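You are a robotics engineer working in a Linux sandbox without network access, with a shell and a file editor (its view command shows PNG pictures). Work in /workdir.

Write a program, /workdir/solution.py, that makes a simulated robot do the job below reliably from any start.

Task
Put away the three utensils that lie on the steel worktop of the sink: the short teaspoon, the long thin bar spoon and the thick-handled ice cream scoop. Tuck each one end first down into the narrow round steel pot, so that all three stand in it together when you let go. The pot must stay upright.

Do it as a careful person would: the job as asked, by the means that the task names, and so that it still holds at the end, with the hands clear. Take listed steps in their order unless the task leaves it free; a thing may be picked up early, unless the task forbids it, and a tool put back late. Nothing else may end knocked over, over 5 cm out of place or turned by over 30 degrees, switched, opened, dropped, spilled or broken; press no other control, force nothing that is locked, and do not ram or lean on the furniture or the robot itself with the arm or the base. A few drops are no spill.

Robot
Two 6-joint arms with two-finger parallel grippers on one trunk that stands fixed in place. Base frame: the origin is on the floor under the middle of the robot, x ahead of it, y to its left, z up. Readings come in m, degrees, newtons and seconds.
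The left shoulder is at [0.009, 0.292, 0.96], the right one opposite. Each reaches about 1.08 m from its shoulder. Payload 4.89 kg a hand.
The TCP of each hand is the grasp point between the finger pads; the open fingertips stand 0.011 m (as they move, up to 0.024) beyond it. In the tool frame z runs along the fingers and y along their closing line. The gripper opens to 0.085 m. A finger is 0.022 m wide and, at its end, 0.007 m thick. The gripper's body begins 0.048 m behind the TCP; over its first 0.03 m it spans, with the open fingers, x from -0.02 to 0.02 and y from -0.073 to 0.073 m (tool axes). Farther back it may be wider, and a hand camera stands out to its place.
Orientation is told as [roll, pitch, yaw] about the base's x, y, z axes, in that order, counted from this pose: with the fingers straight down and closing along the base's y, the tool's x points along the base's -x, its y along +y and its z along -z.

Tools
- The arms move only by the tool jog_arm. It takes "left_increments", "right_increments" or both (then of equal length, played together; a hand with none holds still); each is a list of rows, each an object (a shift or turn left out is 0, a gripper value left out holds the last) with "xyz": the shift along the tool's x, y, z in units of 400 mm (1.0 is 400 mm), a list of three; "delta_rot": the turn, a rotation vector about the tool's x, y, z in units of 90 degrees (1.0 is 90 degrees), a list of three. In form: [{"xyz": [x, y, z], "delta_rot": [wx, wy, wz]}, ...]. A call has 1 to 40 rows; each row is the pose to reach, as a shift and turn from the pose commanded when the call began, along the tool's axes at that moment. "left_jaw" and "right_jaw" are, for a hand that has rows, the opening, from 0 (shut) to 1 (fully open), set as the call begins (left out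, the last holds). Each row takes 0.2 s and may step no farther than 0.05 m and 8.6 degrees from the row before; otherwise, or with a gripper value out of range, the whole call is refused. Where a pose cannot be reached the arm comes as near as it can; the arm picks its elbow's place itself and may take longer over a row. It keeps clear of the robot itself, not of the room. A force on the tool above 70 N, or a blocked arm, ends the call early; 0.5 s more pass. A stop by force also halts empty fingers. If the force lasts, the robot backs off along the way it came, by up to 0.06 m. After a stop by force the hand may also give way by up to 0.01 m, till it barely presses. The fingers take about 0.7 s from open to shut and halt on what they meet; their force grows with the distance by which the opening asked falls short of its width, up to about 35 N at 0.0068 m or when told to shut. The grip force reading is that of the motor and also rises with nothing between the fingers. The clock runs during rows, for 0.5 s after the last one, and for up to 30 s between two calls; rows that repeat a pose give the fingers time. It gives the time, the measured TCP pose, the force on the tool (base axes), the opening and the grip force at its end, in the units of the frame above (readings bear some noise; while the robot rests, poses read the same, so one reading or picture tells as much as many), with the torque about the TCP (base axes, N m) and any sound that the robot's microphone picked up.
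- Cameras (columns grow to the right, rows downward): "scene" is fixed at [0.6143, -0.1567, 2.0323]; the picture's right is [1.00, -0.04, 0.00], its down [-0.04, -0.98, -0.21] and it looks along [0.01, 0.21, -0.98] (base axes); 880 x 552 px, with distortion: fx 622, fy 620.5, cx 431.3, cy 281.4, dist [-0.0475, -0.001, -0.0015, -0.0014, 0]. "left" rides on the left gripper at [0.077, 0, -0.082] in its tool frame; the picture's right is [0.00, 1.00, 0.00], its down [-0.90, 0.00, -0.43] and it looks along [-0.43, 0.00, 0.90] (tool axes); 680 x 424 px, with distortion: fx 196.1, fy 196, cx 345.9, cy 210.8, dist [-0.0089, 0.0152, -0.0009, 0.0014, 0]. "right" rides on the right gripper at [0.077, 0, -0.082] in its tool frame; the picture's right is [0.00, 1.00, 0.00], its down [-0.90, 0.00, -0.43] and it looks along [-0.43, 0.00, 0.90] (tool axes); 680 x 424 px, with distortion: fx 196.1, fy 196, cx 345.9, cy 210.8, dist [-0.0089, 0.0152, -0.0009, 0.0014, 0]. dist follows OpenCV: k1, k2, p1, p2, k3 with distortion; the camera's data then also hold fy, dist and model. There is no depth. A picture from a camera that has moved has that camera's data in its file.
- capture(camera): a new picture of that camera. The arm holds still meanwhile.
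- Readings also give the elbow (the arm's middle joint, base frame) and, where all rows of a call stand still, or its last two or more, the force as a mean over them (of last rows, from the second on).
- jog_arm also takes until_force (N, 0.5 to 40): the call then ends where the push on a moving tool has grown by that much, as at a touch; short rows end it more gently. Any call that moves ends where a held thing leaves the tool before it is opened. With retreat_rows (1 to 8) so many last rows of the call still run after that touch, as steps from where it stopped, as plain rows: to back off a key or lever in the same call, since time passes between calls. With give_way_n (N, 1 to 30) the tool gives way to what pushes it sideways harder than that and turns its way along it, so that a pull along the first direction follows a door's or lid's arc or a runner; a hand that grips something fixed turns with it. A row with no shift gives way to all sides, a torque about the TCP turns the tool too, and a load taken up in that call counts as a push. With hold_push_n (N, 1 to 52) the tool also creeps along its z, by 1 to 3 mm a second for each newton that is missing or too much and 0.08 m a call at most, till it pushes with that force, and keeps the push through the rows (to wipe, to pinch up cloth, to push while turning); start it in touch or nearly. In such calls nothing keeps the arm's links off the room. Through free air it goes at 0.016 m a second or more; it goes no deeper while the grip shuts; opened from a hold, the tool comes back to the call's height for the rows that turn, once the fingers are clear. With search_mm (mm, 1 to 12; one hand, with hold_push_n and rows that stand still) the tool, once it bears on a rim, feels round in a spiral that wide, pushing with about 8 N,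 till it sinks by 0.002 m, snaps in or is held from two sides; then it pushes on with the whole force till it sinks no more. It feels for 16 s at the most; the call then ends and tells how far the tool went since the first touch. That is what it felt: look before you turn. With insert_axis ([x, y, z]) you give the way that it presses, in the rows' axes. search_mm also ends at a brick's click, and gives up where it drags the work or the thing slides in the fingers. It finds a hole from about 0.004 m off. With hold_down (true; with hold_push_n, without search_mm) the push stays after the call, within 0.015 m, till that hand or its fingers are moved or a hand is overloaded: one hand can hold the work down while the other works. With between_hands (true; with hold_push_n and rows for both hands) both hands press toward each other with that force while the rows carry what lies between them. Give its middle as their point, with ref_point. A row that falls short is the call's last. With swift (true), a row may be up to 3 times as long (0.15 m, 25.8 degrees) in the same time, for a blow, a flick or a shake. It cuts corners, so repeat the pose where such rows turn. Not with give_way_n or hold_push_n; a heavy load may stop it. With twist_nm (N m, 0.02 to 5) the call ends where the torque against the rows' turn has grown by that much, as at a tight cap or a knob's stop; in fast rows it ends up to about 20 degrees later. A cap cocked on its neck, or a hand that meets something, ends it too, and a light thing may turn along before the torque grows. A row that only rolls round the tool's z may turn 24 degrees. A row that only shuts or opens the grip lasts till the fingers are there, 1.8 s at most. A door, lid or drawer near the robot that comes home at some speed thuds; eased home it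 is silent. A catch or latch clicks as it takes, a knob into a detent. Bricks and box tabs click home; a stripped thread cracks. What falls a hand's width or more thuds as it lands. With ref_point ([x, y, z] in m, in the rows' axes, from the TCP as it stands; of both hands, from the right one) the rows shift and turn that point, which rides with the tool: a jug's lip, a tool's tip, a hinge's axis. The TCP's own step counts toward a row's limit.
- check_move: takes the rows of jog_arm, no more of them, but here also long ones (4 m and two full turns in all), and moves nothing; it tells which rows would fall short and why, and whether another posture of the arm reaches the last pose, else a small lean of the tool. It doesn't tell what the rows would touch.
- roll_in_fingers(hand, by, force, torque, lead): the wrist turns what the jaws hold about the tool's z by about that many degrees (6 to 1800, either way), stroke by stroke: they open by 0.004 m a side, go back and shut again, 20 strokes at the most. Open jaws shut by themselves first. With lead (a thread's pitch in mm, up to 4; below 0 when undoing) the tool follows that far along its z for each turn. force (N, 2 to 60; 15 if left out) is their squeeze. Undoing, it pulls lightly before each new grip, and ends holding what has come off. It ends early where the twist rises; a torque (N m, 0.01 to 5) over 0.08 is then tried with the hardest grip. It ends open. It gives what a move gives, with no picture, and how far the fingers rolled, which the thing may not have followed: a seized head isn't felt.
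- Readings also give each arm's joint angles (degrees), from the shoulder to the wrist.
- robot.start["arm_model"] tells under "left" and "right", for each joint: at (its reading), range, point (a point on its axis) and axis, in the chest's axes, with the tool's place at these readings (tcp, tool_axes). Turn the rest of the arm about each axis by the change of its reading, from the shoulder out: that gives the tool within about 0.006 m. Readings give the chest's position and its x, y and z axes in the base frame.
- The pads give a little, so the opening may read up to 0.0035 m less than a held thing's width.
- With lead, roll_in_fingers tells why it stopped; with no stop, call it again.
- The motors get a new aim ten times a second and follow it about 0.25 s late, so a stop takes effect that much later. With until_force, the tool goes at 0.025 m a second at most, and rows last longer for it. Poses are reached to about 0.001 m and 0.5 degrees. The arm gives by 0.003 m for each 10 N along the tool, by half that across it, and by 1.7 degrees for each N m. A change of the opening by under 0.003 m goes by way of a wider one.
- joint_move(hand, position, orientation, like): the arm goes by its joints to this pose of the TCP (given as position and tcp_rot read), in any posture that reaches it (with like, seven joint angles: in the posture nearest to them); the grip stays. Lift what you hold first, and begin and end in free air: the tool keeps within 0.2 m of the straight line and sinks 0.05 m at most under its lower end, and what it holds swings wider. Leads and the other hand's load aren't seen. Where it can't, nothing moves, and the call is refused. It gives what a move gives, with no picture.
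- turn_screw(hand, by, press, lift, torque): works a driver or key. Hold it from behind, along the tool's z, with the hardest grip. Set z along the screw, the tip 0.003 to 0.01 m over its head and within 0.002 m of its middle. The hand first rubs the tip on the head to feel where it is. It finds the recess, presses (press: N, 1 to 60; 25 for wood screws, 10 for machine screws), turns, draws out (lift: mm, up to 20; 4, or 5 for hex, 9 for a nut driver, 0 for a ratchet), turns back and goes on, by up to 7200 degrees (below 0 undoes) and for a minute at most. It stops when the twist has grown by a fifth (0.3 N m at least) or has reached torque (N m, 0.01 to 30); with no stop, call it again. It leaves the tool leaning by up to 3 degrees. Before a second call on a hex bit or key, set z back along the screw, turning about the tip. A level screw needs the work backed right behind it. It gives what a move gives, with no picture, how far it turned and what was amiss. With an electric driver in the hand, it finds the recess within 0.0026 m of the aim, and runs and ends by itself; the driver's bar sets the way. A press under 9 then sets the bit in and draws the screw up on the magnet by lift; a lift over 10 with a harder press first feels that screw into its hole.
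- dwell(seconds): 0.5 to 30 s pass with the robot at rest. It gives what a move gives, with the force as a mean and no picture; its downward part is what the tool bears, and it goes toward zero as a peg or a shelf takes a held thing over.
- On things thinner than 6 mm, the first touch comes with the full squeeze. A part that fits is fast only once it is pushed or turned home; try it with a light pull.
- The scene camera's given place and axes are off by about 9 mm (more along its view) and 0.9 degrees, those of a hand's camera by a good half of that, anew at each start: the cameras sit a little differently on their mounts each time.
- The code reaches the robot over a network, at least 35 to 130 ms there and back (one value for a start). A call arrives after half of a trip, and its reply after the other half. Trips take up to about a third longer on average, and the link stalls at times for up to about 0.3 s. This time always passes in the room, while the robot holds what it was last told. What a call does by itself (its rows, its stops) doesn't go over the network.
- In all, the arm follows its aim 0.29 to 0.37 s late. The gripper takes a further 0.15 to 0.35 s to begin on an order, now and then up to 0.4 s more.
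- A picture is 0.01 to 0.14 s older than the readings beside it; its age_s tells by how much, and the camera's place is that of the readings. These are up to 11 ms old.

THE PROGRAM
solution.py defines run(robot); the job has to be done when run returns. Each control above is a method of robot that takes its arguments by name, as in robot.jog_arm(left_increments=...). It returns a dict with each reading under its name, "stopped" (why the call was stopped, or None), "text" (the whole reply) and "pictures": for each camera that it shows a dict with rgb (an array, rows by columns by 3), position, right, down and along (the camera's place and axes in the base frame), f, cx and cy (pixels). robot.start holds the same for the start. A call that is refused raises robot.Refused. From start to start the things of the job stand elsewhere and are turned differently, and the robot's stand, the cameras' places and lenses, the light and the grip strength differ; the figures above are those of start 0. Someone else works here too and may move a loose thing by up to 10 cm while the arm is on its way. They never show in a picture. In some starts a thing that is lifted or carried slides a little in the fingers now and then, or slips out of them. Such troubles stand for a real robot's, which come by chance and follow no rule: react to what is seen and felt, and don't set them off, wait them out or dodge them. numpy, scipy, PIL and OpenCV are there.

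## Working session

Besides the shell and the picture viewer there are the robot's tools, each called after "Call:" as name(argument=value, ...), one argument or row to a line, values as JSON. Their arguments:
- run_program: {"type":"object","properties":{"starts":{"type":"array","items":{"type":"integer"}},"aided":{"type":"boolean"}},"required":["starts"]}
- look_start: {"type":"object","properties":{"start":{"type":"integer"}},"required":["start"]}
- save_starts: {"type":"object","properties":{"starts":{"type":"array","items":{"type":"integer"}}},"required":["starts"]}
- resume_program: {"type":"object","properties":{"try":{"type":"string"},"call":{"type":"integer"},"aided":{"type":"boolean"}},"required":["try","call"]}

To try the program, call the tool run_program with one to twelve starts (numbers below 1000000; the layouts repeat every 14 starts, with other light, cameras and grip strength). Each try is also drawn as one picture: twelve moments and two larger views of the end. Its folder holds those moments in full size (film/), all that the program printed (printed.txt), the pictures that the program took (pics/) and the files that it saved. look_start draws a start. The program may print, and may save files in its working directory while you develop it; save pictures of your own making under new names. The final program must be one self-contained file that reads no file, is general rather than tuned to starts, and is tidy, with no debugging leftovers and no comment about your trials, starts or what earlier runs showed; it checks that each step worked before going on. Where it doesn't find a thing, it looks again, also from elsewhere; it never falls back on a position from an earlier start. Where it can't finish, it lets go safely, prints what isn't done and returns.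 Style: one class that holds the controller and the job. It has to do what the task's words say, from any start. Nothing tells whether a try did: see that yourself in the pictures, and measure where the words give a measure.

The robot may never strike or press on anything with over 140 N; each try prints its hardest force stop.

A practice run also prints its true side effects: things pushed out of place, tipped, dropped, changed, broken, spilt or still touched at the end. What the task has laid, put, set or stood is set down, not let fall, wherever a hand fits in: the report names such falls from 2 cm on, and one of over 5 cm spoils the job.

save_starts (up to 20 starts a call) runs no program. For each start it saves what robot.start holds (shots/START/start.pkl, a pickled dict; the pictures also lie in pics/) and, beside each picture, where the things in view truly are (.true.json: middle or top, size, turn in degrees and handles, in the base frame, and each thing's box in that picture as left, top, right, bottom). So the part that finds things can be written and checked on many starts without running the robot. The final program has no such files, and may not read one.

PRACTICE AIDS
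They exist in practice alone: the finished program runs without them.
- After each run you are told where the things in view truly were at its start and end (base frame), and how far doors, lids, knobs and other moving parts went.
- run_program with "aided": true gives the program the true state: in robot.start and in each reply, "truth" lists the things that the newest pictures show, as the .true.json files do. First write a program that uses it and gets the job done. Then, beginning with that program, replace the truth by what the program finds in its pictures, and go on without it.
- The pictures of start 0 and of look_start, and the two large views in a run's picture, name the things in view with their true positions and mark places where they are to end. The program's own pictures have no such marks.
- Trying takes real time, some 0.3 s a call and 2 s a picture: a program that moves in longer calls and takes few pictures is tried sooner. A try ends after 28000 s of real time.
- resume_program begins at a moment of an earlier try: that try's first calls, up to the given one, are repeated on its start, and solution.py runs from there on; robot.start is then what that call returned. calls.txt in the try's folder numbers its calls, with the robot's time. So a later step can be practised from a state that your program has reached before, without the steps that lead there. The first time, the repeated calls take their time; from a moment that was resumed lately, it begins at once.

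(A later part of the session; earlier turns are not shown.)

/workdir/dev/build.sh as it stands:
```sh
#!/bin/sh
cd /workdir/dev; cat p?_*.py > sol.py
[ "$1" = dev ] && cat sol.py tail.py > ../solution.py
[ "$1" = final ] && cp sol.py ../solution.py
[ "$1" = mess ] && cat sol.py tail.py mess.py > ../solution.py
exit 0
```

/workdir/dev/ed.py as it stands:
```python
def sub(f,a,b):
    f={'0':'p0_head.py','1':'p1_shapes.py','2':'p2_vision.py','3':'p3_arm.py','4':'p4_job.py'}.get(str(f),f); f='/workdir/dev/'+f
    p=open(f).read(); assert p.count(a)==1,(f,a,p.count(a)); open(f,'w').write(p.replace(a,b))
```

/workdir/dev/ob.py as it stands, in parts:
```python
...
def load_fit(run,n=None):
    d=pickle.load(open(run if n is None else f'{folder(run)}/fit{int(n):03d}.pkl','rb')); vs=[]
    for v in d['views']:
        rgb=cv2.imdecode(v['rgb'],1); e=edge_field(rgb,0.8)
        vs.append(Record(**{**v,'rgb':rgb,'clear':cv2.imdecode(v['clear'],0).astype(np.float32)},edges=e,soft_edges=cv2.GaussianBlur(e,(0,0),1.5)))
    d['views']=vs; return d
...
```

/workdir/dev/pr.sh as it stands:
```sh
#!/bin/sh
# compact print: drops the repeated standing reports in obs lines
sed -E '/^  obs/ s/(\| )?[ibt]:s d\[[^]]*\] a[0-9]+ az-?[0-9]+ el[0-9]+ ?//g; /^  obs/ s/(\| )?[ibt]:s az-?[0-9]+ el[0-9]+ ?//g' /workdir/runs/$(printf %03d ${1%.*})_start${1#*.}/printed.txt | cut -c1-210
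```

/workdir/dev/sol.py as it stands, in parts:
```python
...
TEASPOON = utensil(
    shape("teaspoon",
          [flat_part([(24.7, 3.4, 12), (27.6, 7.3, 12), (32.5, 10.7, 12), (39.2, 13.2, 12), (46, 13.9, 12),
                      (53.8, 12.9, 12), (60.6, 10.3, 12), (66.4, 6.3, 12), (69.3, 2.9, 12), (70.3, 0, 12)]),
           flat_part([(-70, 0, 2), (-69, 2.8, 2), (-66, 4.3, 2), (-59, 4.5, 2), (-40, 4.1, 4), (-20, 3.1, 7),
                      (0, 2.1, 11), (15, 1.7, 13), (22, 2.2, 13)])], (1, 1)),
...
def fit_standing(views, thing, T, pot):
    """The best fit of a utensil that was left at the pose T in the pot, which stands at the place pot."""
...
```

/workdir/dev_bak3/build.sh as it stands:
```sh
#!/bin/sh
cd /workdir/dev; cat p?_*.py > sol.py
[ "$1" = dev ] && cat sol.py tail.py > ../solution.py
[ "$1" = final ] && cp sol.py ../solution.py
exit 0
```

```bash
cd /workdir/dev; cat > _e.py <<'EOF'
from ed import sub
sub(2, "    propped = np.arange(0, thing.sink + 0.001, 0.014)  #", "    propped = np.unique(np.linspace(0, 0.6 * thing.sink, 3))  #")
sub(2, "0.006 + thing.sink / 4", "0.006 + thing.sink / 5")
sub(4, "ValueError, robot.Refused)", "ValueError, cv2.error, robot.Refused)")
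EOF
python _e.py; ./build.sh dev; python - <<'EOF'
from ob import *
d=load_fit('23.28',11); r=fit_standing(d['views'],TEASPOON,*d['args']); print(r.score,d['result']['score'])
EOF
for s in 43 32 33 34 35 36; do echo == $s; sh pr.sh 24.$s | grep -v -E '^  obs|^  File|^    [a-z~^]|^  +[~^]|Traceback|cv2.error|^$|width|ready|CHECKED' | cut -c1-140; done
```

```text
0.4703057785302017 0.4703057785302017
== 43
PICK ice cream scoop left (0.028, 12, True) cost 0.1 t=24.2
the ice cream scoop lies otherwise than planned for
PICK ice cream scoop left (0.028, 20, True) cost 0.3 t=45.7
  plan cost 1.1 lean 22 dir -21 tool az -32 el 42 v [-19, -2, 13, -14, 0, 2] foot z 0.016
  plan cost 1.0 lean 23 dir -20 tool az -29 el 53 v [-19, -2, 15, -14, 4, -1] foot z 0.016
    [33] t=102.5 left rows 10 pos [0.9475, 0.2831, 1.038] F [-0.2, -0.1, 0.6] gap 0.0179 :: stopped in row 10 (left hand): 
UNLOAD in pot [33] foot [-18.  -3.  14.]
PICK bar spoon left (0.055, 0, False) cost 0.0 t=120.0
  plan cost 1.2 lean 21 dir -8 tool az -35 el 20 v [-13, 24, 23, 19, 6, 17] foot z 0.008
  plan cost 1.1 lean 22 dir -11 tool az -38 el 22 v [-13, 24, 23, 17, 6, 17] foot z 0.008
    [64] t=191.1 left rows 10 pos [0.9755, 0.3192, 1.1104] F [1.1, -0.2, 0.1] gap 0.0038 :: stopped in row 6 (left hand):  
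UNLOAD in pot [64] foot [-12.  24.  12.]
PICK teaspoon left (0.008, 20, False) cost 0.3 t=211.6
  plan cost 4.7 lean 2 dir 162 tool az -5 el 22 v [13, 24, 11, 24, 1, 19] foot z 0.046
  plan cost 4.3 lean 3 dir 167 tool az -7 el 22 v [14, 24, 12, 25, 0, 19] foot z 0.047
UNLOAD in pot [94] foot [14. 24. 46.]
END t 298.4 cpu 91 {'pot': 'lying', 'ice cream scoop': 'standing', 'bar spoon': 'standing', 'teaspoon': 'standing'}
== 32
PICK ice cream scoop right (0.028, 4, False) cost 0.0 t=24.6
the ice cream scoop lies otherwise than planned for
PICK ice cream scoop right (0.028, 12, False) cost 0.1 t=46.2
  plan cost 2.9 lean 17 dir 58 tool az 5 el 23 v [-17, -1, -3, 21, -3, 9] foot z 0.016
  plan cost 2.8 lean 19 dir 58 tool az 16 el 26 v [-19, -4, -3, 21, -2, 10] foot z 0.016
    [31] t=99.5 right rows 10 pos [0.8867, 0.014, 1.0406] F [0.0, -0.1, 0.3] gap 0.0186 :: stopped in row 8 (right hand): 
UNLOAD in pot [31] foot [-18.  -3.  17.]
PICK bar spoon left (0.055, 0, False) cost 0.0 t=120.4
  plan cost 2.0 lean 20 dir 55 tool az -15 el 7 v [-29, 2, -10, 29, -16, 2] foot z 0.008
  plan cost 2.0 lean 20 dir 58 tool az -16 el 9 v [-29, 0, -11, 29, -16, 1] foot z 0.008
    [61] t=195.6 left rows 10 pos [0.8856, 0.0513, 1.1103] F [0.0, 0.0, 0.6] gap 0.004 :: stopped in row 5 (left hand):  
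UNLOAD in pot [61] foot [-28.  -0.  12.]
PICK teaspoon left (0.008, 20, False) cost 0.3 t=211.6
  plan cost 7.3 lean 8 dir 154 tool az -23 el 16 v [3, -27, -4, -23, -4, -6] foot z 0.047
  plan cost 7.7 lean 8 dir 158 tool az -26 el 16 v [3, -27, -4, -24, -6, -6] foot z 0.046
UNLOAD in pot [90] foot [  2. -26.  45.]
END t 307.9 cpu 111 {'pot': 'lying', 'ice cream scoop': 'standing', 'bar spoon': 'standing', 'teaspoon': 'standing'}
== 33
PICK ice cream scoop right (0.028, 4, False) cost 0.0 t=17.6
  plan cost 1.0 lean 21 dir 0 tool az 1 el 25 v [-19, 2, 13, 2, -6, 0] foot z 0.016
  plan cost 1.1 lean 19 dir 1 tool az 2 el 34 v [-19, 0, 10, 1, -1, 3] foot z 0.016
    [24] t=97.5 right rows 10 pos [0.797, 0.1654, 1.0376] F [0.1, 0.2, -0.2] gap 0.0178 :: stopped in row 9 (right hand): 
UNLOAD in pot [24] foot [-19.   0.  16.]
PICK bar spoon right (0.055, 0, False) cost 0.0 t=118.4
  plan cost 2.0 lean 17 dir 8 tool az 61 el 11 v [-12, -26, 15, -22, -7, -14] foot z 0.008
  plan cost 1.8 lean 19 dir 3 tool az 54 el 12 v [-14, -25, 17, -23, -6, -15] foot z 0.008
    [52] t=185.0 right rows 10 pos [0.8304, 0.1263, 1.1146] F [0.3, 0.3, 2.0] gap 0.0042 :: stopped in row 4 (right hand): 
UNLOAD in pot [52] foot [-14. -22.  14.]
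PICK teaspoon left (0.008, 20, False) cost 0.3 t=202.9
  plan cost 2.5 lean 5 dir -162 tool az 4 el 19 v [10, 25, 5, 24, -2, 19] foot z 0.045
  plan cost 2.3 lean 6 dir -166 tool az 5 el 20 v [10, 25, 4, 24, -2, 19] foot z 0.045
UNLOAD in pot [79] foot [ 9. 26. 45.]
END t 291.3 cpu 109 {'pot': 'lying', 'ice cream scoop': 'standing', 'bar spoon': 'standing', 'teaspoon': 'standing'}
== 34
PICK ice cream scoop left (0.028, 4, False) cost 0.0 t=18.7
the ice cream scoop lies otherwise than planned for
PICK ice cream scoop left (0.028, 12, False) cost 0.1 t=48.0
  plan cost 0.9 lean 22 dir 1 tool az -0 el 34 v [-19, -2, 15, -1, 1, -1] foot z 0.016
  plan cost 0.6 lean 26 dir -1 tool az -23 el 40 v [-19, 0, 21, -1, 5, 1] foot z 0.016
  plan cost 0.9 lean 22 dir -0 tool az 0 el 36 v [-19, 1, 15, 1, 6, 0] foot z 0.016
    [30] t=117.4 left rows 11 pos [0.8864, 0.1579, 1.0401] F [0.4, 0.4, 0.6] gap 0.0183 :: stopped in row 7 (left hand):  
UNLOAD in pot [30] foot [-18.   0.  19.]
PICK bar spoon left (0.055, 0, True) cost 0.0 t=132.5
  plan cost 3.6 lean 16 dir -45 tool az -50 el 16 v [-11, 26, 8, 8, 6, 16] foot z 0.008
  plan cost 3.0 lean 16 dir -37 tool az -51 el 16 v [-11, 26, 10, 10, 3, 16] foot z 0.008
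    [59] t=207.9 left rows 11 pos [0.8947, 0.1685, 1.1104] F [-0.2, -0.7, 0.5] gap 0.004 :: stopped in row 10 (left hand): 
UNLOAD in pot [59] foot [-9. 26.  8.]
PICK teaspoon left (0.008, 20, False) cost 0.3 t=224.7
  plan cost 2.6 lean 5 dir 161 tool az -8 el 19 v [8, -26, 4, -24, -5, -17] foot z 0.045
  plan cost 2.8 lean 5 dir 171 tool az -7 el 18 v [10, -25, 5, -25, -3, -18] foot z 0.047
UNLOAD in pot [88] foot [  9. -25.  46.]
END t 317.9 cpu 124 {'pot': 'lying', 'ice cream scoop': 'standing', 'bar spoon': 'standing', 'teaspoon': 'standing'}
== 35
PICK ice cream scoop left (0.028, 4, False) cost 0.0 t=24.2
  plan cost 1.0 lean 21 dir -1 tool az -2 el 25 v [-19, -1, 14, -2, 4, -2] foot z 0.016
    [15] t=54.1 left rows 30 pos [0.7866, 0.0999, 1.0526] F [-0.9, -1.1, 0.2] gap 0.0 :: stopped in row 11 (left hand): the held thing left 
UNLOAD [15] foot [-177. -311.  133.]
the ice cream scoop slipped out
PICK ice cream scoop left (0.028, 12, False) cost 0.1 t=65.9
  plan cost 0.9 lean 22 dir 0 tool az -2 el 34 v [-19, -2, 14, -2, -1, 1] foot z 0.016
  plan cost 0.8 lean 23 dir 0 tool az -1 el 37 v [-19, -2, 16, -2, 3, -2] foot z 0.016
    [45] t=120.0 left rows 10 pos [0.9605, 0.2975, 1.0402] F [0.8, 0.0, 0.5] gap 0.0181 :: stopped in row 7 (left hand):  
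UNLOAD in pot [45] foot [-19.  -3.  18.]
PICK bar spoon left (0.055, 0, False) cost 0.0 t=140.6
the bar spoon lies otherwise than planned for
PICK bar spoon left (0.02, 0, False) cost 0.0 t=161.6
  plan cost 2.2 lean 18 dir 6 tool az -35 el 14 v [-15, 23, 14, 26, -2, 17] foot z 0.008
  plan cost 1.9 lean 18 dir 7 tool az -34 el 14 v [-16, 23, 14, 26, -5, 16] foot z 0.008
UNLOAD in pot [79] foot [-16.  22.   4.]
PICK teaspoon left (0.008, 20, False) cost 0.3 t=247.4
  plan cost 4.2 lean 3 dir 173 tool az -5 el 21 v [8, -27, 6, -26, -2, -19] foot z 0.045
  plan cost 3.1 lean 3 dir 170 tool az -2 el 28 v [8, -27, 4, -26, -1, -19] foot z 0.039
  plan cost 4.1 lean 2 dir 179 tool az -5 el 21 v [8, -27, 6, -27, -2, -19] foot z 0.042
UNLOAD in pot [110] foot [  7. -27.  42.]
END t 336.4 cpu 117 {'pot': 'lying', 'ice cream scoop': 'standing', 'bar spoon': 'standing', 'teaspoon': 'standing'}
== 36
PICK teaspoon left (0.008, 8, False) cost 0.1 t=18.7
LAY DOWN
UNLOAD [15] foot [ 71. -96.   1.]
PICK ice cream scoop right (0.028, 4, False) cost 1.8 t=63.4
  plan cost 0.9 lean 23 dir 8 tool az 15 el 26 v [-18, 6, 17, 11, -4, -6] foot z 0.016
  plan cost 0.7 lean 24 dir 4 tool az 17 el 29 v [-18, 5, 20, 7, -3, -7] foot z 0.016
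    [40] t=134.0 right rows 10 pos [0.7779, 0.2711, 1.0378] F [-0.1, -0.5, 0.7] gap 0.0189 :: stopped in row 7 (right hand): 
UNLOAD in pot [40] foot [-18.   4.  17.]
PICK bar spoon right (0.055, 0, False) cost 0.0 t=149.1
  plan cost 1.0 lean 22 dir 1 tool az 59 el 12 v [-17, -22, 20, -22, -6, -13] foot z 0.008
  plan cost 1.0 lean 22 dir -0 tool az 60 el 11 v [-17, -21, 20, -22, -3, -14] foot z 0.008
    [68] t=220.1 right rows 10 pos [0.8117, 0.2263, 1.1074] F [0.3, 0.2, 0.6] gap 0.0041 :: stopped in row 6 (right hand): 
UNLOAD in pot [68] foot [-16. -19.  11.]
PICK teaspoon right (0.008, 20, False) cost 0.3 t=237.7
  plan cost 4.3 lean 3 dir -162 tool az 6 el 21 v [8, 27, 5, 26, -3, 19] foot z 0.046
  plan cost 4.2 lean 3 dir -174 tool az 11 el 22 v [8, 27, 5, 27, -4, 19] foot z 0.047
UNLOAD in pot [96] foot [ 8. 27. 46.]
END t 336.6 cpu 120 {'pot': 'lying', 'ice cream scoop': 'standing', 'bar spoon': 'standing', 'teaspoon': 'standing'}
```

Call:
run_program(
  starts=[37,38,39,40,41,42,44,45],
)

```text
start 37: the program ran to its end; ended at 344 s after 91 calls; force stops 0; side effects: none; picture: runs/025_start37/film.png
truly, at the start (base frame, m): ice cream scoop middle [0.848, -0.02, 0.923], turned 111.0 degrees; steel spoon pot middle [0.816, 0.158, 0.96], turned -79.0 degrees; teaspoon middle [0.687, 0.334, 0.917], turned -14.0 degrees; bar spoon middle [0.71, -0.05, 0.914], turned -95.0 degrees
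truly, at the end (base frame, m): ice cream scoop middle [0.836, 0.156, 0.998], turned 0.0 degrees; steel spoon pot middle [0.816, 0.158, 0.96], turned -78.0 degrees; teaspoon middle [0.828, 0.135, 0.985], turned 16.0 degrees; bar spoon middle [0.856, 0.178, 1.043], turned 4.0 degrees
truly, parts that move: spray bottle trigger turns from 0 (shut) to 20 (open) degrees: -0 at the start, -0 to -0 on the way, -0 at the end; top sink unit drawer slides from 0 (shut) to 475 (open) mm: 0 at the start, 0 to 0 on the way, 0 at the end; second sink unit drawer slides from 0 (shut) to 475 (open) mm: 0 at the start, 0 to 0 on the way, 0 at the end; third sink unit drawer slides from 0 (shut) to 475 (open) mm: 0 at the start, 0 to 0 on the way, 0 at the end; tap spout turns from 0 (shut) to 60 (open) degrees: 0 at the start, 0 to 0 on the way, 0 at the end; tap lever turns from 0 (shut) to 40 (open) degrees: 0 at the start, 0 to 0 on the way, 0 at the end
bs005 [29] t=110.9 left p:l e5 | b:l e4 | t:l e5  b0.50 t0.62 p0.68
  obs006 [31] t=113.8 left p:l e5 | t:l e5  b0.35 t0.54 p0.70
    fit002 standing ice 0.64 [0.64, 0.49]  
CHECKED p:l e5 | i:s az-4 el60 | t:l e5 truth pot None
PICK bar spoon left (0.055, 0, False) cost 0.0 t=113.8
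  obs007 [33] t=137.2 left i:s az-4 el60 | b:l e2  b0.66
  obs008 [35] t=139.5 left i:s az-4 el60 | b:l e2  b0.55/0.55
  width 0.004
  plan cost 2.1 lean 18 dir -3 tool az -40 el 14 v [-13, 24, 17, 23, -1, 17] foot z 0.008
  obs009 [44] t=169.2 right p:l e5 | i:s az-4 el60 | b:h | t:l e5  p0.69 t0.45
    fit003 held bar 0.67 [0.61, 0.68]  [3, 0, 1, 0, 0, 14]
  plan cost 2.4 lean 19 dir -3 tool az -42 el 15 v [-12, 25, 20, 23, -5, 16] foot z 0.008
  obs010 [47] t=173.9 right p:l e5 | i:s az-4 el60 | b:h | t:l e5  p0.67 t0.43
    fit004 held bar 0.69 [0.7, 0.64]  [2, 0, 1, 0, 0, -1]
    [52] t=189.2 left rows 10 pos [0.853, 0.1944, 1.1108] F [-1.1, -1.4, -0.2] gap 0.004 :: stopped in row 7 (left hand):  
UNLOAD in pot [52] foot [-11.  25.   8.]
  obs011 [57] t=200.7 right p:l e6 | t:l e5  t0.44 p0.78
  obs012 [59] t=204.1 right p:l e6 | t:l e5  t0.67 p0.94
    fit005 standing ice 0.55 [0.53, 0.46]  
    fit006 standing bar 0.59 [0.55, 0.59]  
CHECKED p:l e6 | i:s az6 el61 | b:s az3 el63 | t:l e5 truth pot None
PICK teaspoon left (0.008, 20, False) cost 0.3 t=204.1
  obs013 [62] t=243.3 left i:s az6 el61 | b:s az3 el63 | t:l e2  t0.70
  obs014 [64] t=245.4 left i:s az6 el61 | b:s az3 el63 | t:l e2  t0.72
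  width 0.006
  plan cost 3.1 lean 4 dir 177 tool az 1 el 20 v [13, -25, 9, -24, -1, -19] foot z 0.045
  obs015 [72] t=268.3 right p:l e5 | i:s az6 el61 | b:s az3 el63 | t:h  p0.84
    fit007 held tea 0.39 [0.27, 0.43]  [-2, 0, 1, 1, 0, -1]
  plan cost 3.4 lean 4 dir 175 tool az 2 el 19 v [14, -24, 11, -24, 0, -19] foot z 0.047
  obs016 [75] t=271.4 right p:l e5 | i:s az6 el61 | b:s az3 el63 | t:h  p0.81
    fit008 held tea 0.42 [0.46, 0.32]  [0, 0, 0, 1, 0, -14]
UNLOAD in pot [80] foot [ 14. -24.  48.]
  obs017 [85] t=298.2 left p:l e4  p0.66
  obs018 [87] t=301.0 left p:l e4  p0.57/0.58
    fit009 standing ice 0.64 [0.63, 0.52]  
    fit010 standing bar 0.57 [0.62, 0.46]  
    fit011 standing tea 0.39 [0.32, 0.36]  
  obs019 [89] t=335.3 left i:s az6 el64 | b:s az5 el62 | t:s az11 el62  t0.03/0.43
CHECKED i:s az6 el64 | b:s az5 el62 | t:s az11 el62 truth pot None
END t 344.1 cpu 146 {'pot': 'lying', 'ice cream scoop': 'standing', 'bar spoon': 'standing', 'teaspoon': 'standing'}

start 38: the program ran to its end; ended at 459 s after 113 calls; force stops 0; side effects: none; picture: runs/025_start38/film.png
truly, at the start (base frame, m): ice cream scoop middle [0.959, -0.034, 0.923], turned 6.0 degrees; steel spoon pot middle [0.906, 0.069, 0.96], turned 3.0 degrees; teaspoon middle [0.817, 0.196, 0.917], turned -81.0 degrees; bar spoon middle [0.724, 0.0, 0.914], turned -87.0 degrees
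truly, at the end (base frame, m): ice cream scoop middle [0.926, 0.071, 0.998], turned 0.0 degrees; steel spoon pot middle [0.906, 0.069, 0.96], turned 3.0 degrees; teaspoon middle [0.915, 0.088, 0.981], turned -1.0 degrees; bar spoon middle [0.946, 0.048, 1.043], turned -4.0 degrees
truly, parts that move: spray bottle trigger turns from 0 (shut) to 20 (open) degrees: -0 at the start, -0 to -0 on the way, -0 at the end; top sink unit drawer slides from 0 (shut) to 475 (open) mm: 0 at the start, 0 to 0 on the way, 0 at the end; second sink unit drawer slides from 0 (shut) to 475 (open) mm: 0 at the start, 0 to 0 on the way, 0 at the end; tap spout turns from 0 (shut) to 60 (open) degrees: 0 at the start, 0 to 0 on the way, 0 at the end; tap lever turns from 0 (shut) to 40 (open) degrees: 0 at the start, 0 to 0 on the way, 0 at the end
5
    fit002 standing ice 0.76 [0.7, 0.74]  
CHECKED p:l e4 | i:s az-0 el59 | b:l e3 | t:l e3 truth pot None
PICK bar spoon right (0.055, 0, False) cost 0.0 t=221.2
  obs011 [54] t=245.7 right i:s az-0 el59 | b:l e2  b0.61
  obs012 [56] t=248.0 right i:s az-0 el59 | b:l e2  b0.61
  width 0.0039
  plan cost 1.6 lean 18 dir 2 tool az 52 el 12 v [-15, -24, 15, -23, -6, -15] foot z 0.008
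  obs013 [64] t=273.1 left p:l e4 | i:s az-0 el59 | b:h | t:l e3  p0.73 t0.61
    fit003 held bar 0.58 [0.71, 0.43]  [-1, 0, 1, -1, 0, 3]
  plan cost 1.5 lean 19 dir -1 tool az 52 el 12 v [-16, -24, 16, -24, -6, -14] foot z 0.008
  obs014 [67] t=278.1 left p:l e4 | i:s az-0 el59 | b:h | t:l e3  p0.76 t0.67
    fit004 held bar 0.60 [0.74, 0.43]  [-2, 1, 1, -1, 0, 20]
    [71] t=291.6 right rows 34 pos [0.9415, 0.0247, 1.1135] F [-0.1, -0.5, 1.3] gap 0.0039 :: stopped in row 34 (right hand) 
UNLOAD in pot [71] foot [-14. -24.  16.]
  obs015 [76] t=306.4 left p:l e6 | t:l e3  t0.85 p0.77
  obs016 [78] t=309.6 left p:l e6 | t:l e3  t0.65 p0.73
    fit005 standing ice 0.56 [0.48, 0.55]  
    fit006 standing bar 0.66 [0.65, 0.62]  
  obs017 [80] t=325.6 left i:s az-4 el61 | b:s az-4 el62  i0.15/0.46
CHECKED i:s az-4 el61 | b:s az-4 el62 truth pot None
PICK teaspoon left (0.008, 20, False) cost 0.3 t=325.6
  obs018 [83] t=355.4 left i:s az-4 el61 | b:s az-4 el62 | t:l e2  t0.80
  obs019 [85] t=357.6 left i:s az-4 el61 | b:s az-4 el62 | t:l e2  t0.83
  width 0.0061
  plan cost 3.0 lean 4 dir -180 tool az 3 el 20 v [11, 25, 7, 25, -1, 19] foot z 0.045
  obs020 [93] t=382.7 right p:l e6 | i:s az-4 el61 | b:s az-4 el62 | t:h  p0.74
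    fit007 held tea 0.33 [0.23, 0.34]  [-1, 0, 0, 1, 0, -6]
  plan cost 3.0 lean 4 dir -175 tool az 1 el 19 v [12, 25, 8, 25, -1, 19] foot z 0.046
  obs021 [96] t=385.6 right p:l e6 | i:s az-4 el61 | b:s az-4 el62 | t:h  p0.67
    fit008 held tea 0.29 [0.25, 0.27]  [-3, 0, 1, 1, 0, 3]
  obs022 [100] t=397.2 right p:l e4 | i:s az-4 el61 | b:s az-4 el62  p0.65
    fit009 held tea 0.35 [0.42, 0.23]  [-2, 0, 0, -1, 0, -8]
UNLOAD in pot [105] foot [11. 26. 45.]
  obs023 [110] t=421.3 right p:l e4  p0.62
  obs024 [112] t=424.0 right p:l e4  p0.66
    fit010 standing ice 0.60 [0.6, 0.48]  
    fit011 standing bar 0.60 [0.59, 0.57]  
    fit012 standing tea 0.57 [0.52, 0.37]  
CHECKED p:l e4 | i:s az-5 el67 | b:s az-5 el63 | t:s az6 el62 truth pot None
END t 459.1 cpu 186 {'pot': 'lying', 'ice cream scoop': 'standing', 'bar spoon': 'standing', 'teaspoon': 'standing'}

start 39: the program ran to its end; ended at 576 s after 134 calls; force stops 0; side effects: none; picture: runs/025_start39/film.png
truly, at the start (base frame, m): ice cream scoop middle [0.808, -0.11, 0.923], turned -109.0 degrees; steel spoon pot middle [0.921, 0.066, 0.96], turned 23.0 degrees; teaspoon middle [0.936, 0.199, 0.917], turned -119.0 degrees; bar spoon middle [0.658, 0.028, 0.914], turned 95.0 degrees
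truly, at the end (base frame, m): ice cream scoop middle [0.939, 0.049, 1.003], turned -1.0 degrees; steel spoon pot middle [0.92, 0.064, 0.96], turned 25.0 degrees; teaspoon middle [0.925, 0.076, 0.977], turned -10.0 degrees; bar spoon middle [0.967, 0.064, 1.037], turned -3.0 degrees
truly, parts that move: spray bottle trigger turns from 0 (shut) to 20 (open) degrees: -0 at the start, -0 to -0 on the way, -0 at the end; top sink unit drawer slides from 0 (shut) to 475 (open) mm: 0 at the start, 0 to 0 on the way, 0 at the end; second sink unit drawer slides from 0 (shut) to 475 (open) mm: 0 at the start, 0 to 0 on the way, 0 at the end
az-4 el56 | t:l e5 truth pot None
PICK teaspoon left (0.008, 8, False) cost 0.8 t=319.7
  obs019 [62] t=351.8 left b:s az-4 el56 | t:l e2  t0.78
  obs020 [64] t=353.9 left b:s az-4 el56 | t:l e2  t0.70
  width 0.006
LAY DOWN
UNLOAD [72] foot [ 81. 230.   2.]
PICK teaspoon left (0.008, 20, False) cost 0.3 t=375.3
  obs021 [76] t=382.9 left b:s az-4 el56 | t:l e2  t0.80
  obs022 [78] t=385.0 left b:s az-4 el56 | t:l e2  t0.76
  width 0.0058
  plan cost 2.2 lean 6 dir 176 tool az -10 el 18 v [13, 13, 7, 13, 2, 13] foot z 0.045
  obs023 [89] t=413.6 right p:l e5 | b:s az-4 el56 | t:h  p0.84
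    fit003 held tea 0.52 [0.43, 0.54]  [-1, 1, 1, 1, 0, -1]
  plan cost 2.2 lean 6 dir 178 tool az -8 el 16 v [13, 13, 7, 14, 1, 14] foot z 0.045
  obs024 [92] t=416.2 right p:l e5 | b:s az-4 el56 | t:h  p0.80
    fit004 held tea 0.39 [0.29, 0.42]  [1, 0, -1, 1, 0, 7]
UNLOAD in pot [97] foot [13. 13. 44.]
  obs025 [102] t=439.5 right p:l e6 | i:l e3  i0.62 p0.83
  obs026 [104] t=443.0 right p:l e6  p0.80
    fit005 standing bar 0.58 [0.59, 0.53]  
    fit006 standing tea 0.52 [0.41, 0.45]  
CHECKED p:l e6 | b:s az-4 el58 | t:s az-14 el59 truth pot None
PICK ice cream scoop right (0.028, 12, False) cost 0.1 t=443.0
  obs027 [106] t=475.8 right i:l e2 | b:s az-4 el58 | t:s az-14 el59  i0.84
  obs028 [108] t=477.9 right i:l e2 | b:s az-4 el58 | t:s az-14 el59  i0.83
  width 0.0183
  plan cost 4.9 lean 5 dir -4 tool az -2 el 16 v [-10, -19, -3, -20, -4, -11] foot z 0.016
  obs029 [116] t=501.4 left p:l e4 | i:h | b:s az-4 el58 | t:s az-14 el59  p0.80
    fit007 held ice 0.58 [0.47, 0.66]  [1, 0, 1, -1, 0, 4]
  plan cost 4.7 lean 6 dir -9 tool az -3 el 18 v [-11, -19, -2, -21, -2, -12] foot z 0.016
  obs030 [119] t=504.7 left p:l e4 | i:h | b:s az-4 el58 | t:s az-14 el59  p0.74
    fit008 held ice 0.63 [0.47, 0.76]  [2, 0, 1, 1, 0, 0]
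    [124] t=519.0 right rows 10 pos [0.9119, 0.0446, 1.0432] F [1.1, 0.0, 0.7] gap 0.0183 :: stopped in row 8 (right hand): 
UNLOAD in pot [124] foot [-10. -19.  17.]
  obs031 [129] t=531.4 left p:l e5  p0.70
  obs032 [131] t=536.6 left p:l e5  p0.74
    fit009 standing ice 0.59 [0.59, 0.41]  
    fit010 standing bar 0.72 [0.67, 0.67]  
    fit011 standing tea 0.43 [0.4, 0.11]  
  obs033 [133] t=554.3 left i:s az10 el70 | b:s az-4 el57 | t:s az-14 el60  i0.05/0.25
CHECKED i:s az10 el70 | b:s az-4 el57 | t:s az-14 el60 truth pot None
END t 575.8 cpu 319 {'pot': 'lying', 'ice cream scoop': 'standing', 'bar spoon': 'standing', 'teaspoon': 'standing'}

start 40: the program ran to its end; ended at 392 s after 106 calls; force stops 0; side effects: none; picture: runs/025_start40/film.png
truly, at the start (base frame, m): ice cream scoop middle [0.792, -0.261, 0.923], turned -121.0 degrees; steel spoon pot middle [0.667, 0.118, 0.96], turned -27.0 degrees; teaspoon middle [0.717, 0.282, 0.917], turned 155.0 degrees; bar spoon middle [0.664, -0.14, 0.914], turned 89.0 degrees
truly, at the end (base frame, m): ice cream scoop middle [0.688, 0.118, 0.998], turned -2.0 degrees; steel spoon pot middle [0.667, 0.118, 0.96], turned -27.0 degrees; teaspoon middle [0.671, 0.136, 0.979], turned -9.0 degrees; bar spoon middle [0.705, 0.096, 1.044], turned -4.0 degrees
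truly, parts that move: top sink unit drawer slides from 0 (shut) to 475 (open) mm: 0 at the start, 0 to 0 on the way, 0 at the end; spray bottle trigger turns from 0 (shut) to 20 (open) degrees: -0 at the start, -0 to -0 on the way, -0 at the end; second sink unit drawer slides from 0 (shut) to 475 (open) mm: 0 at the start, 0 to 0 on the way, 0 at the end; tap lever turns from 0 (shut) to 40 (open) degrees: 0 at the start, 0 to 0 on the way, 0 at the end; tap spout turns from 0 (shut) to 60 (open) degrees: 0 at the start, 0 to 0 on the way, 0 at the end
l e4 | t:l e5  b0.28 t0.64 p0.76
    fit002 standing ice 0.66 [0.68, 0.5]  
CHECKED p:l e4 | i:s az-3 el61 | t:l e5 truth pot None
PICK bar spoon right (0.055, 0, False) cost 0.0 t=156.8
  obs012 [43] t=180.6 right i:s az-3 el61 | b:l e2  b0.77
  obs013 [45] t=182.9 right i:s az-3 el61 | b:l e2  b0.55/0.54
  width 0.004
  plan cost 2.1 lean 18 dir -1 tool az 51 el 12 v [-16, -24, 14, -25, -6, -15] foot z 0.008
  obs014 [54] t=209.5 left p:l e4 | i:s az-3 el61 | b:h | t:l e5  p0.79 t0.88
    fit003 held bar 0.61 [0.63, 0.55]  [1, 0, -2, 0, 0, 2]
  plan cost 2.0 lean 19 dir -4 tool az 49 el 12 v [-17, -24, 16, -26, -5, -16] foot z 0.008
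  obs015 [57] t=214.3 left p:l e4 | i:s az-3 el61 | b:h | t:l e5  p0.76 t0.85
    fit004 held bar 0.54 [0.55, 0.5]  [-3, 0, -2, 0, 0, -9]
    [62] t=229.1 right rows 11 pos [0.6999, 0.0754, 1.1093] F [1.2, 0.0, 1.5] gap 0.004 :: stopped in row 5 (right hand): 
UNLOAD in pot [62] foot [-17. -22.  13.]
  obs016 [67] t=242.5 left p:l e5 | t:l e5  t0.83 p0.86
  obs017 [69] t=245.9 left p:l e5 | t:l e5  t0.68 p0.80
    fit005 standing ice 0.63 [0.57, 0.58]  
    fit006 standing bar 0.58 [0.62, 0.51]  
CHECKED p:l e5 | i:s az-4 el66 | b:s az-7 el63 | t:l e5 truth pot None
PICK teaspoon left (0.008, 20, False) cost 0.3 t=245.9
  obs018 [72] t=282.6 left i:s az-4 el66 | b:s az-7 el63 | t:l e2  t1.08
  obs019 [74] t=284.7 left i:s az-4 el66 | b:s az-7 el63 | t:l e2  t0.97
  width 0.0061
  plan cost 2.7 lean 4 dir -161 tool az -0 el 20 v [9, 24, 5, 23, -1, 18] foot z 0.045
  obs020 [85] t=314.1 right p:l e4 | i:s az-4 el66 | b:s az-7 el63 | t:h  p0.81
    fit007 held tea 0.58 [0.76, 0.36]  [3, 0, 0, 1, 0, 22]
  plan cost 2.4 lean 6 dir -165 tool az -3 el 18 v [10, 24, 5, 23, 0, 19] foot z 0.043
  obs021 [88] t=317.1 right p:l e4 | i:s az-4 el66 | b:s az-7 el63 | t:h  p0.76
    fit008 held tea 0.63 [0.66, 0.44]  [0, 0, -1, -1, 0, -10]
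UNLOAD in pot [93] foot [11. 25. 43.]
  obs022 [98] t=340.1 right p:l e5  p0.69
  obs023 [100] t=343.6 right p:l e5  p0.69
    fit009 standing ice 0.50 [0.45, 0.45]  
    fit010 standing bar 0.54 [0.52, 0.52]  
    fit011 standing tea 0.43 [0.55, 0.08]  
  obs024 [103] t=382.8 left i:s az-9 el66 | b:s az-6 el64 | t:s az97 el68  t0.07/0.50
  obs025 [105] t=386.4 left i:s az-9 el66 | b:s az-6 el64 | t:s az97 el68  t0.29/0.42
CHECKED i:s az-9 el66 | b:s az-6 el64 | t:s az97 el68 truth pot None
END t 391.9 cpu 183 {'pot': 'lying', 'ice cream scoop': 'standing', 'bar spoon': 'standing', 'teaspoon': 'standing'}

start 41: the program ran to its end; ended at 538 s after 150 calls; force stops 0; side effects: none; picture: runs/025_start41/film.png
truly, at the start (base frame, m): ice cream scoop middle [0.875, 0.022, 0.923], turned -32.0 degrees; steel spoon pot middle [0.995, 0.19, 0.96], turned -114.0 degrees; teaspoon middle [0.661, 0.256, 0.917], turned 63.0 degrees; bar spoon middle [0.697, 0.025, 0.914], turned 78.0 degrees
truly, at the end (base frame, m): ice cream scoop middle [1.01, 0.186, 0.999], turned 2.0 degrees; steel spoon pot middle [0.99, 0.19, 0.96], turned -113.0 degrees; teaspoon middle [0.994, 0.206, 0.979], turned -4.0 degrees; bar spoon middle [1.016, 0.195, 1.049], turned -9.0 degrees
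truly, parts that move: top sink unit drawer slides from 0 (shut) to 475 (open) mm: 0 at the start, 0 to 0 on the way, 0 at the end; spray bottle trigger turns from 0 (shut) to 20 (open) degrees: -0 at the start, -0 to -0 on the way, -0 at the end; second sink unit drawer slides from 0 (shut) to 475 (open) mm: 0 at the start, 0 to 0 on the way, 0 at the end; third sink unit drawer slides from 0 (shut) to 475 (open) mm: 0 at the start, 0 to 0 on the way, 0 at the end; tap lever turns from 0 (shut) to 40 (open) degrees: 0 at the start, 0 to 0 on the way, 0 at the end; tap spout turns from 0 (shut) to 60 (open) degrees: 0 at the start, 0 to 0 on the way, 0 at the end
cost 0.3 t=274.0
  obs023 [80] t=288.4 left i:s az-3 el59 | t:l e2  t0.61
  obs024 [82] t=290.4 left i:s az-3 el59 | t:l e2  t0.69
  width 0.006
  plan cost 2.3 lean 6 dir -180 tool az -8 el 18 v [16, 21, 10, 21, -1, 17] foot z 0.045
  obs025 [90] t=314.0 right p:l e4 | i:s az-3 el59 | t:h  p0.71
    fit003 held tea 0.49 [0.63, 0.28]  [1, 0, 0, -2, 0, -14]
  plan cost 2.1 lean 6 dir -180 tool az -8 el 20 v [14, 21, 9, 21, 0, 18] foot z 0.044
  obs026 [93] t=316.4 right p:l e4 | i:s az-3 el59 | t:h  p0.71
    fit004 held tea 0.44 [0.42, 0.39]  [1, 0, 1, 1, 0, -2]
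UNLOAD in pot [98] foot [13. 21. 43.]
  obs027 [103] t=339.3 right p:l e4  p0.68
  obs028 [105] t=342.5 right p:l e4  p0.47/0.47
    fit005 standing ice 0.65 [0.66, 0.55]  
    fit006 standing tea 0.42 [0.44, 0.23]  
  obs029 [108] t=368.2 left i:s az-2 el61 | t:s az-30 el54  t0.14/0.34
CHECKED i:s az-2 el61 | t:s az-30 el54 truth pot None
  obs030 [110] t=373.6 left i:s az-2 el61 | t:s az-30 el54  b0.23/0.18
  obs031 [115] t=395.5 left i:s az-2 el61 | b:l e22 | t:s az-30 el54  b0.66/0.66
  obs032 [117] t=402.0 left i:s az-2 el61 | b:l e4 | t:s az-30 el54  b0.53/0.53
PICK bar spoon left (0.02, 0, False) cost 0.0 t=402.0
  obs033 [120] t=423.8 left i:s az-2 el61 | b:l e2 | t:s az-30 el54  b0.56/0.57
  obs034 [122] t=429.4 left i:s az-2 el61 | b:l e2 | t:s az-30 el54  b0.49/0.49
  width 0.004
  plan cost 4.0 lean 14 dir -21 tool az -43 el 13 v [-27, 13, -5, 5, -13, 3] foot z 0.008
  obs035 [131] t=459.9 right p:l e4 | i:s az-2 el61 | b:h | t:s az-30 el54  p0.49
    fit007 held bar 0.60 [0.68, 0.51]  [2, 0, -1, -1, 0, 4]
  plan cost 4.0 lean 13 dir -20 tool az -43 el 13 v [-25, 14, -5, 7, -14, 2] foot z 0.008
  obs036 [134] t=464.1 right p:l e4 | i:s az-2 el61 | b:h | t:s az-30 el54  p0.53
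    fit008 held bar 0.58 [0.64, 0.49]  [2, 0, -1, -1, 0, 3]
    [139] t=479.1 left rows 10 pos [0.9828, 0.2019, 1.0837] F [1.5, -0.3, 0.9] gap 0.004 :: stopped in row 6 (left hand):  
UNLOAD in pot [139] foot [-24.  12.  11.]
  obs037 [144] t=491.0 right p:l e5  p0.53/0.53
  obs038 [146] t=494.2 right p:l e5  p0.62
    fit009 standing ice 0.50 [0.44, 0.46]  
    fit010 standing bar 0.56 [0.53, 0.55]  
    fit011 standing tea 0.48 [0.51, 0.06]  
  obs039 [149] t=532.6 left i:s az-14 el60 | b:s az-22 el71 | t:s az-0 el61  t0.16/0.44
CHECKED i:s az-14 el60 | b:s az-22 el71 | t:s az-0 el61 truth pot None
END t 537.8 cpu 221 {'pot': 'lying', 'ice cream scoop': 'standing', 'bar spoon': 'standing', 'teaspoon': 'standing'}

start 42: the program ran to its end; ended at 381 s after 108 calls; force stops 0; side effects: none; picture: runs/025_start42/film.png
truly, at the start (base frame, m): ice cream scoop middle [0.874, -0.265, 0.923], turned -179.0 degrees; steel spoon pot middle [0.846, -0.108, 0.96], turned -103.0 degrees; teaspoon middle [0.753, 0.303, 0.917], turned 127.0 degrees; bar spoon middle [0.738, -0.04, 0.914], turned 104.0 degrees
truly, at the end (base frame, m): ice cream scoop middle [0.865, -0.112, 0.999], turned -19.0 degrees; steel spoon pot middle [0.846, -0.108, 0.96], turned -103.0 degrees; teaspoon middle [0.855, -0.09, 0.98], turned -19.0 degrees; bar spoon middle [0.875, -0.142, 1.044], turned -24.0 degrees
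truly, parts that move: top sink unit drawer slides from 0 (shut) to 475 (open) mm: 0 at the start, 0 to 0 on the way, 0 at the end; spray bottle trigger turns from 0 (shut) to 20 (open) degrees: -0 at the start, -0 to -0 on the way, -0 at the end; second sink unit drawer slides from 0 (shut) to 475 (open) mm: 0 at the start, 0 to 0 on the way, 0 at the end
 p:l e4 | i:s az-20 el61 | b:l e3 truth pot None
PICK bar spoon right (0.055, 0, False) cost 0.0 t=146.1
  obs011 [45] t=174.8 right i:s az-20 el61 | b:l e2  b0.77
  obs012 [47] t=176.9 right i:s az-20 el61 | b:l e2  b0.81
  width 0.0038
  plan cost 1.4 lean 19 dir -22 tool az 40 el 9 v [-22, -17, 7, -28, -9, -13] foot z 0.008
  obs013 [56] t=201.5 left p:l e4 | i:s az-20 el61 | b:h  p0.79
    fit003 held bar 0.65 [0.75, 0.5]  [4, 0, -2, -1, 0, -11]
  plan cost 1.5 lean 19 dir -24 tool az 42 el 9 v [-23, -16, 6, -29, -8, -13] foot z 0.008
  obs014 [59] t=206.1 left p:l e4 | i:s az-20 el61 | b:h  p0.79
    fit004 held bar 0.67 [0.77, 0.52]  [-2, 0, -2, -1, 0, -4]
  plan cost 1.3 lean 20 dir -22 tool az 43 el 9 v [-24, -15, 8, -28, -9, -12] foot z 0.008
  obs015 [62] t=210.1 left p:l e4 | i:s az-20 el61 | b:h  p0.82
    fit005 held bar 0.63 [0.76, 0.44]  [3, 0, -2, -1, 0, -1]
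    [67] t=224.8 right rows 11 pos [0.8738, -0.1643, 1.1096] F [0.0, -0.1, 2.4] gap 0.0038 :: stopped in row 6 (right hand): 
UNLOAD in pot [67] foot [-23. -15.  10.]
  obs016 [72] t=237.2 left p:l e6  p0.77
  obs017 [74] t=242.0 left p:l e5  p0.70
    fit006 standing ice 0.57 [0.55, 0.5]  
    fit007 standing bar 0.59 [0.5, 0.63]  
CHECKED p:l e5 | i:s az-17 el67 | b:s az-25 el62 truth pot None
  obs018 [76] t=270.2 left i:s az-17 el67 | b:s az-25 el62 | t:l e2  t0.19/0.91
PICK teaspoon left (0.008, 20, False) cost 0.3 t=270.2
  obs019 [79] t=289.3 left i:s az-17 el67 | b:s az-25 el62 | t:l e2  t0.83
  obs020 [81] t=291.3 left i:s az-17 el67 | b:s az-25 el62 | t:l e2  t0.76
  width 0.0056
  plan cost 3.6 lean 6 dir -172 tool az -13 el 19 v [15, 23, 10, 22, 4, 19] foot z 0.045
  obs021 [92] t=318.2 right p:l e4 | i:s az-17 el67 | b:s az-25 el62 | t:h  p0.82
    fit008 held tea 0.60 [0.83, 0.25]  [0, 0, 0, 0, 0, -6]
  plan cost 3.5 lean 5 dir -173 tool az -12 el 19 v [14, 23, 10, 23, 4, 19] foot z 0.045
  obs022 [95] t=320.9 right p:l e4 | i:s az-17 el67 | b:s az-25 el62 | t:h  p0.81
    fit009 held tea 0.52 [0.68, 0.29]  [1, 0, 0, 0, 0, -8]
UNLOAD in pot [100] foot [14. 24. 45.]
  obs023 [105] t=344.2 right p:l e4  p0.68
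  obs024 [107] t=347.0 right p:l e4  p0.62
    fit010 standing ice 0.56 [0.55, 0.46]  
    fit011 standing bar 0.61 [0.67, 0.46]  
    fit012 standing tea 0.44 [0.36, 0.36]  
CHECKED p:l e4 | i:s az-9 el64 | b:s az-26 el63 | t:s az-12 el62 truth pot None
END t 380.9 cpu 166 {'pot': 'lying', 'ice cream scoop': 'standing', 'bar spoon': 'standing', 'teaspoon': 'standing'}

start 44: the program ran to its end; ended at 374 s after 99 calls; force stops 0; side effects: none; picture: runs/025_start44/film.png
truly, at the start (base frame, m): ice cream scoop middle [0.819, -0.25, 0.923], turned -110.0 degrees; steel spoon pot middle [0.841, 0.101, 0.96], turned 139.0 degrees; teaspoon middle [0.771, 0.261, 0.917], turned 67.0 degrees; bar spoon middle [0.68, -0.004, 0.914], turned -67.0 degrees
truly, at the end (base frame, m): ice cream scoop middle [0.861, 0.102, 0.999], turned -3.0 degrees; steel spoon pot middle [0.841, 0.101, 0.96], turned 139.0 degrees; teaspoon middle [0.845, 0.12, 0.98], turned 5.0 degrees; bar spoon middle [0.881, 0.079, 1.042], turned -7.0 degrees
truly, parts that move: spray bottle trigger turns from 0 (shut) to 20 (open) degrees: -0 at the start, -0 to -0 on the way, -0 at the end; top sink unit drawer slides from 0 (shut) to 475 (open) mm: 0 at the start, 0 to 0 on the way, 0 at the end; second sink unit drawer slides from 0 (shut) to 475 (open) mm: 0 at the start, 0 to 0 on the way, 0 at the end
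OAD in pot [33] foot [-20.   2.  14.]
  obs009 [38] t=143.5 left p:l e4 | b:l e4 | t:l e3  b0.66 t0.76 p0.70
  obs010 [40] t=146.4 left p:l e4 | b:l e4 | t:l e3  b0.62 t0.76 p0.66
    fit002 standing ice 0.65 [0.68, 0.49]  
CHECKED p:l e4 | i:s az-4 el58 | b:l e4 | t:l e3 truth pot None
PICK bar spoon right (0.055, 0, False) cost 0.0 t=146.4
  obs011 [43] t=176.6 right i:s az-4 el58 | b:l e2  b0.80
  obs012 [45] t=178.8 right i:s az-4 el58 | b:l e2  b0.83
  width 0.0041
  plan cost 1.2 lean 19 dir -1 tool az 53 el 11 v [-15, -23, 16, -24, -8, -11] foot z 0.008
  obs013 [54] t=202.4 left p:l e4 | i:s az-4 el58 | b:h  p0.82
    fit003 held bar 0.54 [0.57, 0.47]  [1, 1, -1, 0, 0, -3]
  plan cost 1.2 lean 20 dir -2 tool az 58 el 10 v [-16, -22, 16, -23, -5, -13] foot z 0.008
  obs014 [57] t=207.6 left p:l e4 | i:s az-4 el58 | b:h  p0.78
    fit004 held bar 0.56 [0.67, 0.38]  [2, 0, -1, 0, 0, -1]
    [62] t=223.4 right rows 11 pos [0.8793, 0.0605, 1.1089] F [1.1, 1.1, 0.7] gap 0.0041 :: stopped in row 9 (right hand): 
UNLOAD in pot [62] foot [-16. -22.   8.]
  obs015 [67] t=236.3 left p:l e5  p0.83
  obs016 [69] t=239.9 left p:l e5 | t:l e3  t0.68 p0.70
    fit005 standing ice 0.54 [0.53, 0.46]  
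    fit006 standing bar 0.62 [0.64, 0.54]  
  obs017 [71] t=256.3 left i:s az-1 el59 | b:s az-8 el61  t0.36 i0.07/0.37
CHECKED i:s az-1 el59 | b:s az-8 el61 truth pot None
PICK teaspoon left (0.008, 20, False) cost 0.3 t=256.3
  obs018 [73] t=283.7 left i:s az-1 el59 | b:s az-8 el61 | t:l e2  t0.61
  obs019 [75] t=285.9 left i:s az-1 el59 | b:s az-8 el61 | t:l e2  t0.67
  width 0.0059
  plan cost 3.0 lean 4 dir -175 tool az 6 el 20 v [9, 25, 5, 25, -3, 18] foot z 0.045
  obs020 [83] t=309.5 right p:l e4 | i:s az-1 el59 | b:s az-8 el61 | t:h  p0.77
    fit007 held tea 0.39 [0.51, 0.2]  [1, 0, -1, 0, 0, -2]
  plan cost 2.7 lean 5 dir -169 tool az 4 el 19 v [11, 25, 6, 24, -1, 19] foot z 0.045
  obs021 [86] t=312.3 right p:l e4 | i:s az-1 el59 | b:s az-8 el61 | t:h  p0.70
    fit008 held tea 0.50 [0.57, 0.34]  [-2, -1, 0, 1, 0, -4]
UNLOAD in pot [91] foot [12. 24. 44.]
  obs022 [96] t=336.1 right p:l e5  p0.71
  obs023 [98] t=338.8 right p:l e5  p0.67
    fit009 standing ice 0.53 [0.53, 0.43]  
    fit010 standing bar 0.58 [0.51, 0.62]  
    fit011 standing tea 0.64 [0.67, 0.27]  
CHECKED p:l e5 | i:s az-9 el60 | b:s az-8 el62 | t:s az8 el63 truth pot None
END t 374.1 cpu 166 {'pot': 'lying', 'ice cream scoop': 'standing', 'bar spoon': 'standing', 'teaspoon': 'standing'}

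start 45: the program ran to its end; ended at 412 s after 118 calls; force stops 0; side effects: none; picture: runs/025_start45/film.png
truly, at the start (base frame, m): ice cream scoop middle [0.771, -0.209, 0.923], turned 118.0 degrees; steel spoon pot middle [0.684, 0.081, 0.96], turned 58.0 degrees; teaspoon middle [0.958, 0.178, 0.917], turned 22.0 degrees; bar spoon middle [0.634, -0.153, 0.914], turned 98.0 degrees
truly, at the end (base frame, m): ice cream scoop middle [0.679, 0.179, 0.999], turned 11.0 degrees; steel spoon pot middle [0.659, 0.178, 0.96], turned 55.0 degrees; teaspoon middle [0.664, 0.158, 0.98], turned 2.0 degrees; bar spoon middle [0.694, 0.206, 1.043], turned 16.0 degrees
truly, parts that move: top sink unit drawer slides from 0 (shut) to 475 (open) mm: 0 at the start, 0 to 0 on the way, 0 at the end; second sink unit drawer slides from 0 (shut) to 475 (open) mm: 0 at the start, 0 to 0 on the way, 0 at the end; spray bottle trigger turns from 0 (shut) to 20 (open) degrees: -0 at the start, -0 to -0 on the way, -0 at the end
 ice 0.46 [0.51, 0.28]  
CHECKED p:l e5 | i:s az16 el60 truth pot None
PICK bar spoon left (0.055, 0, False) cost 0.0 t=174.4
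  obs014 [61] t=205.3 left i:s az16 el60 | b:l e2  b0.89
  obs015 [63] t=207.4 left i:s az16 el60 | b:l e2  b0.81
  width 0.0039
  plan cost 0.8 lean 23 dir 23 tool az -28 el 15 v [-24, 12, 12, 27, -6, 12] foot z 0.008
  obs016 [71] t=230.8 right p:l e5 | i:s az16 el60 | b:h | t:l e4  p0.82 t0.52
    fit003 held bar 0.59 [0.38, 0.73]  [3, 0, -1, -1, 0, 3]
  plan cost 0.7 lean 24 dir 22 tool az -32 el 16 v [-25, 11, 13, 26, -8, 12] foot z 0.008
  obs017 [74] t=235.8 right p:l e5 | i:s az16 el60 | b:h | t:l e4  p0.75 t0.51
    fit004 held bar 0.51 [0.38, 0.61]  [0, 0, -1, -1, 0, 2]
    [79] t=250.5 left rows 10 pos [0.6896, 0.2195, 1.1063] F [-0.3, 0.2, 0.3] gap 0.0039 :: stopped in row 5 (left hand):  
UNLOAD in pot [79] foot [-24.  12.  12.]
  obs018 [84] t=261.9 right p:l e5 | t:l e4  t0.48 p0.61
  obs019 [86] t=264.8 right p:l e5  t0.27 p0.61
    fit005 standing ice 0.49 [0.48, 0.4]  
    fit006 standing bar 0.50 [0.41, 0.53]  
CHECKED p:l e5 | i:s az-10 el72 | b:s az18 el61 truth pot None
PICK teaspoon left (0.008, 20, False) cost 0.3 t=264.8
  obs020 [89] t=304.9 left i:s az-10 el72 | b:s az18 el61 | t:l e2  t0.73
  obs021 [91] t=306.9 left i:s az-10 el72 | b:s az18 el61 | t:l e2  t0.76
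  width 0.0059
  plan cost 2.2 lean 6 dir 169 tool az -5 el 18 v [4, -15, -2, -14, -1, -13] foot z 0.045
  obs022 [100] t=335.7 right p:l e4 | i:s az-10 el72 | b:s az18 el61 | t:h  p0.76
    fit007 held tea 0.55 [0.69, 0.35]  [0, 0, 2, 1, 0, -7]
  plan cost 2.1 lean 6 dir 161 tool az -12 el 17 v [5, -15, -1, -13, -1, -14] foot z 0.044
  obs023 [103] t=338.5 right p:l e4 | i:s az-10 el72 | b:s az18 el61 | t:h  p0.77
    fit008 held tea 0.53 [0.64, 0.35]  [0, 0, 1, 0, 0, -1]
UNLOAD in pot [108] foot [  4. -14.  45.]
  obs024 [113] t=361.3 right p:l e6  p0.69
  obs025 [115] t=364.9 right p:l e5  p0.77
    fit009 standing ice 0.42 [0.39, 0.35]  
    fit010 standing bar 0.59 [0.47, 0.64]  
    fit011 standing tea 0.30 [0.03, 0.29]  
  obs026 [117] t=376.9 right p:l e5 | i:s az17 el61 | b:s az18 el61  p0.45/0.45
    fit012 standing ice 0.41 [0.41, 0.31, 0.34]  
    fit013 standing bar 0.53 [0.42, 0.63, 0.45]  
    fit014 standing tea 0.37 [0.04, 0.31, 0.27]  
CHECKED p:l e5 | i:s az17 el62 | b:s az16 el62 | t:s az-15 el66 truth pot None
END t 411.6 cpu 166 {'pot': 'lying', 'ice cream scoop': 'standing', 'bar spoon': 'standing', 'teaspoon': 'standing'}
```

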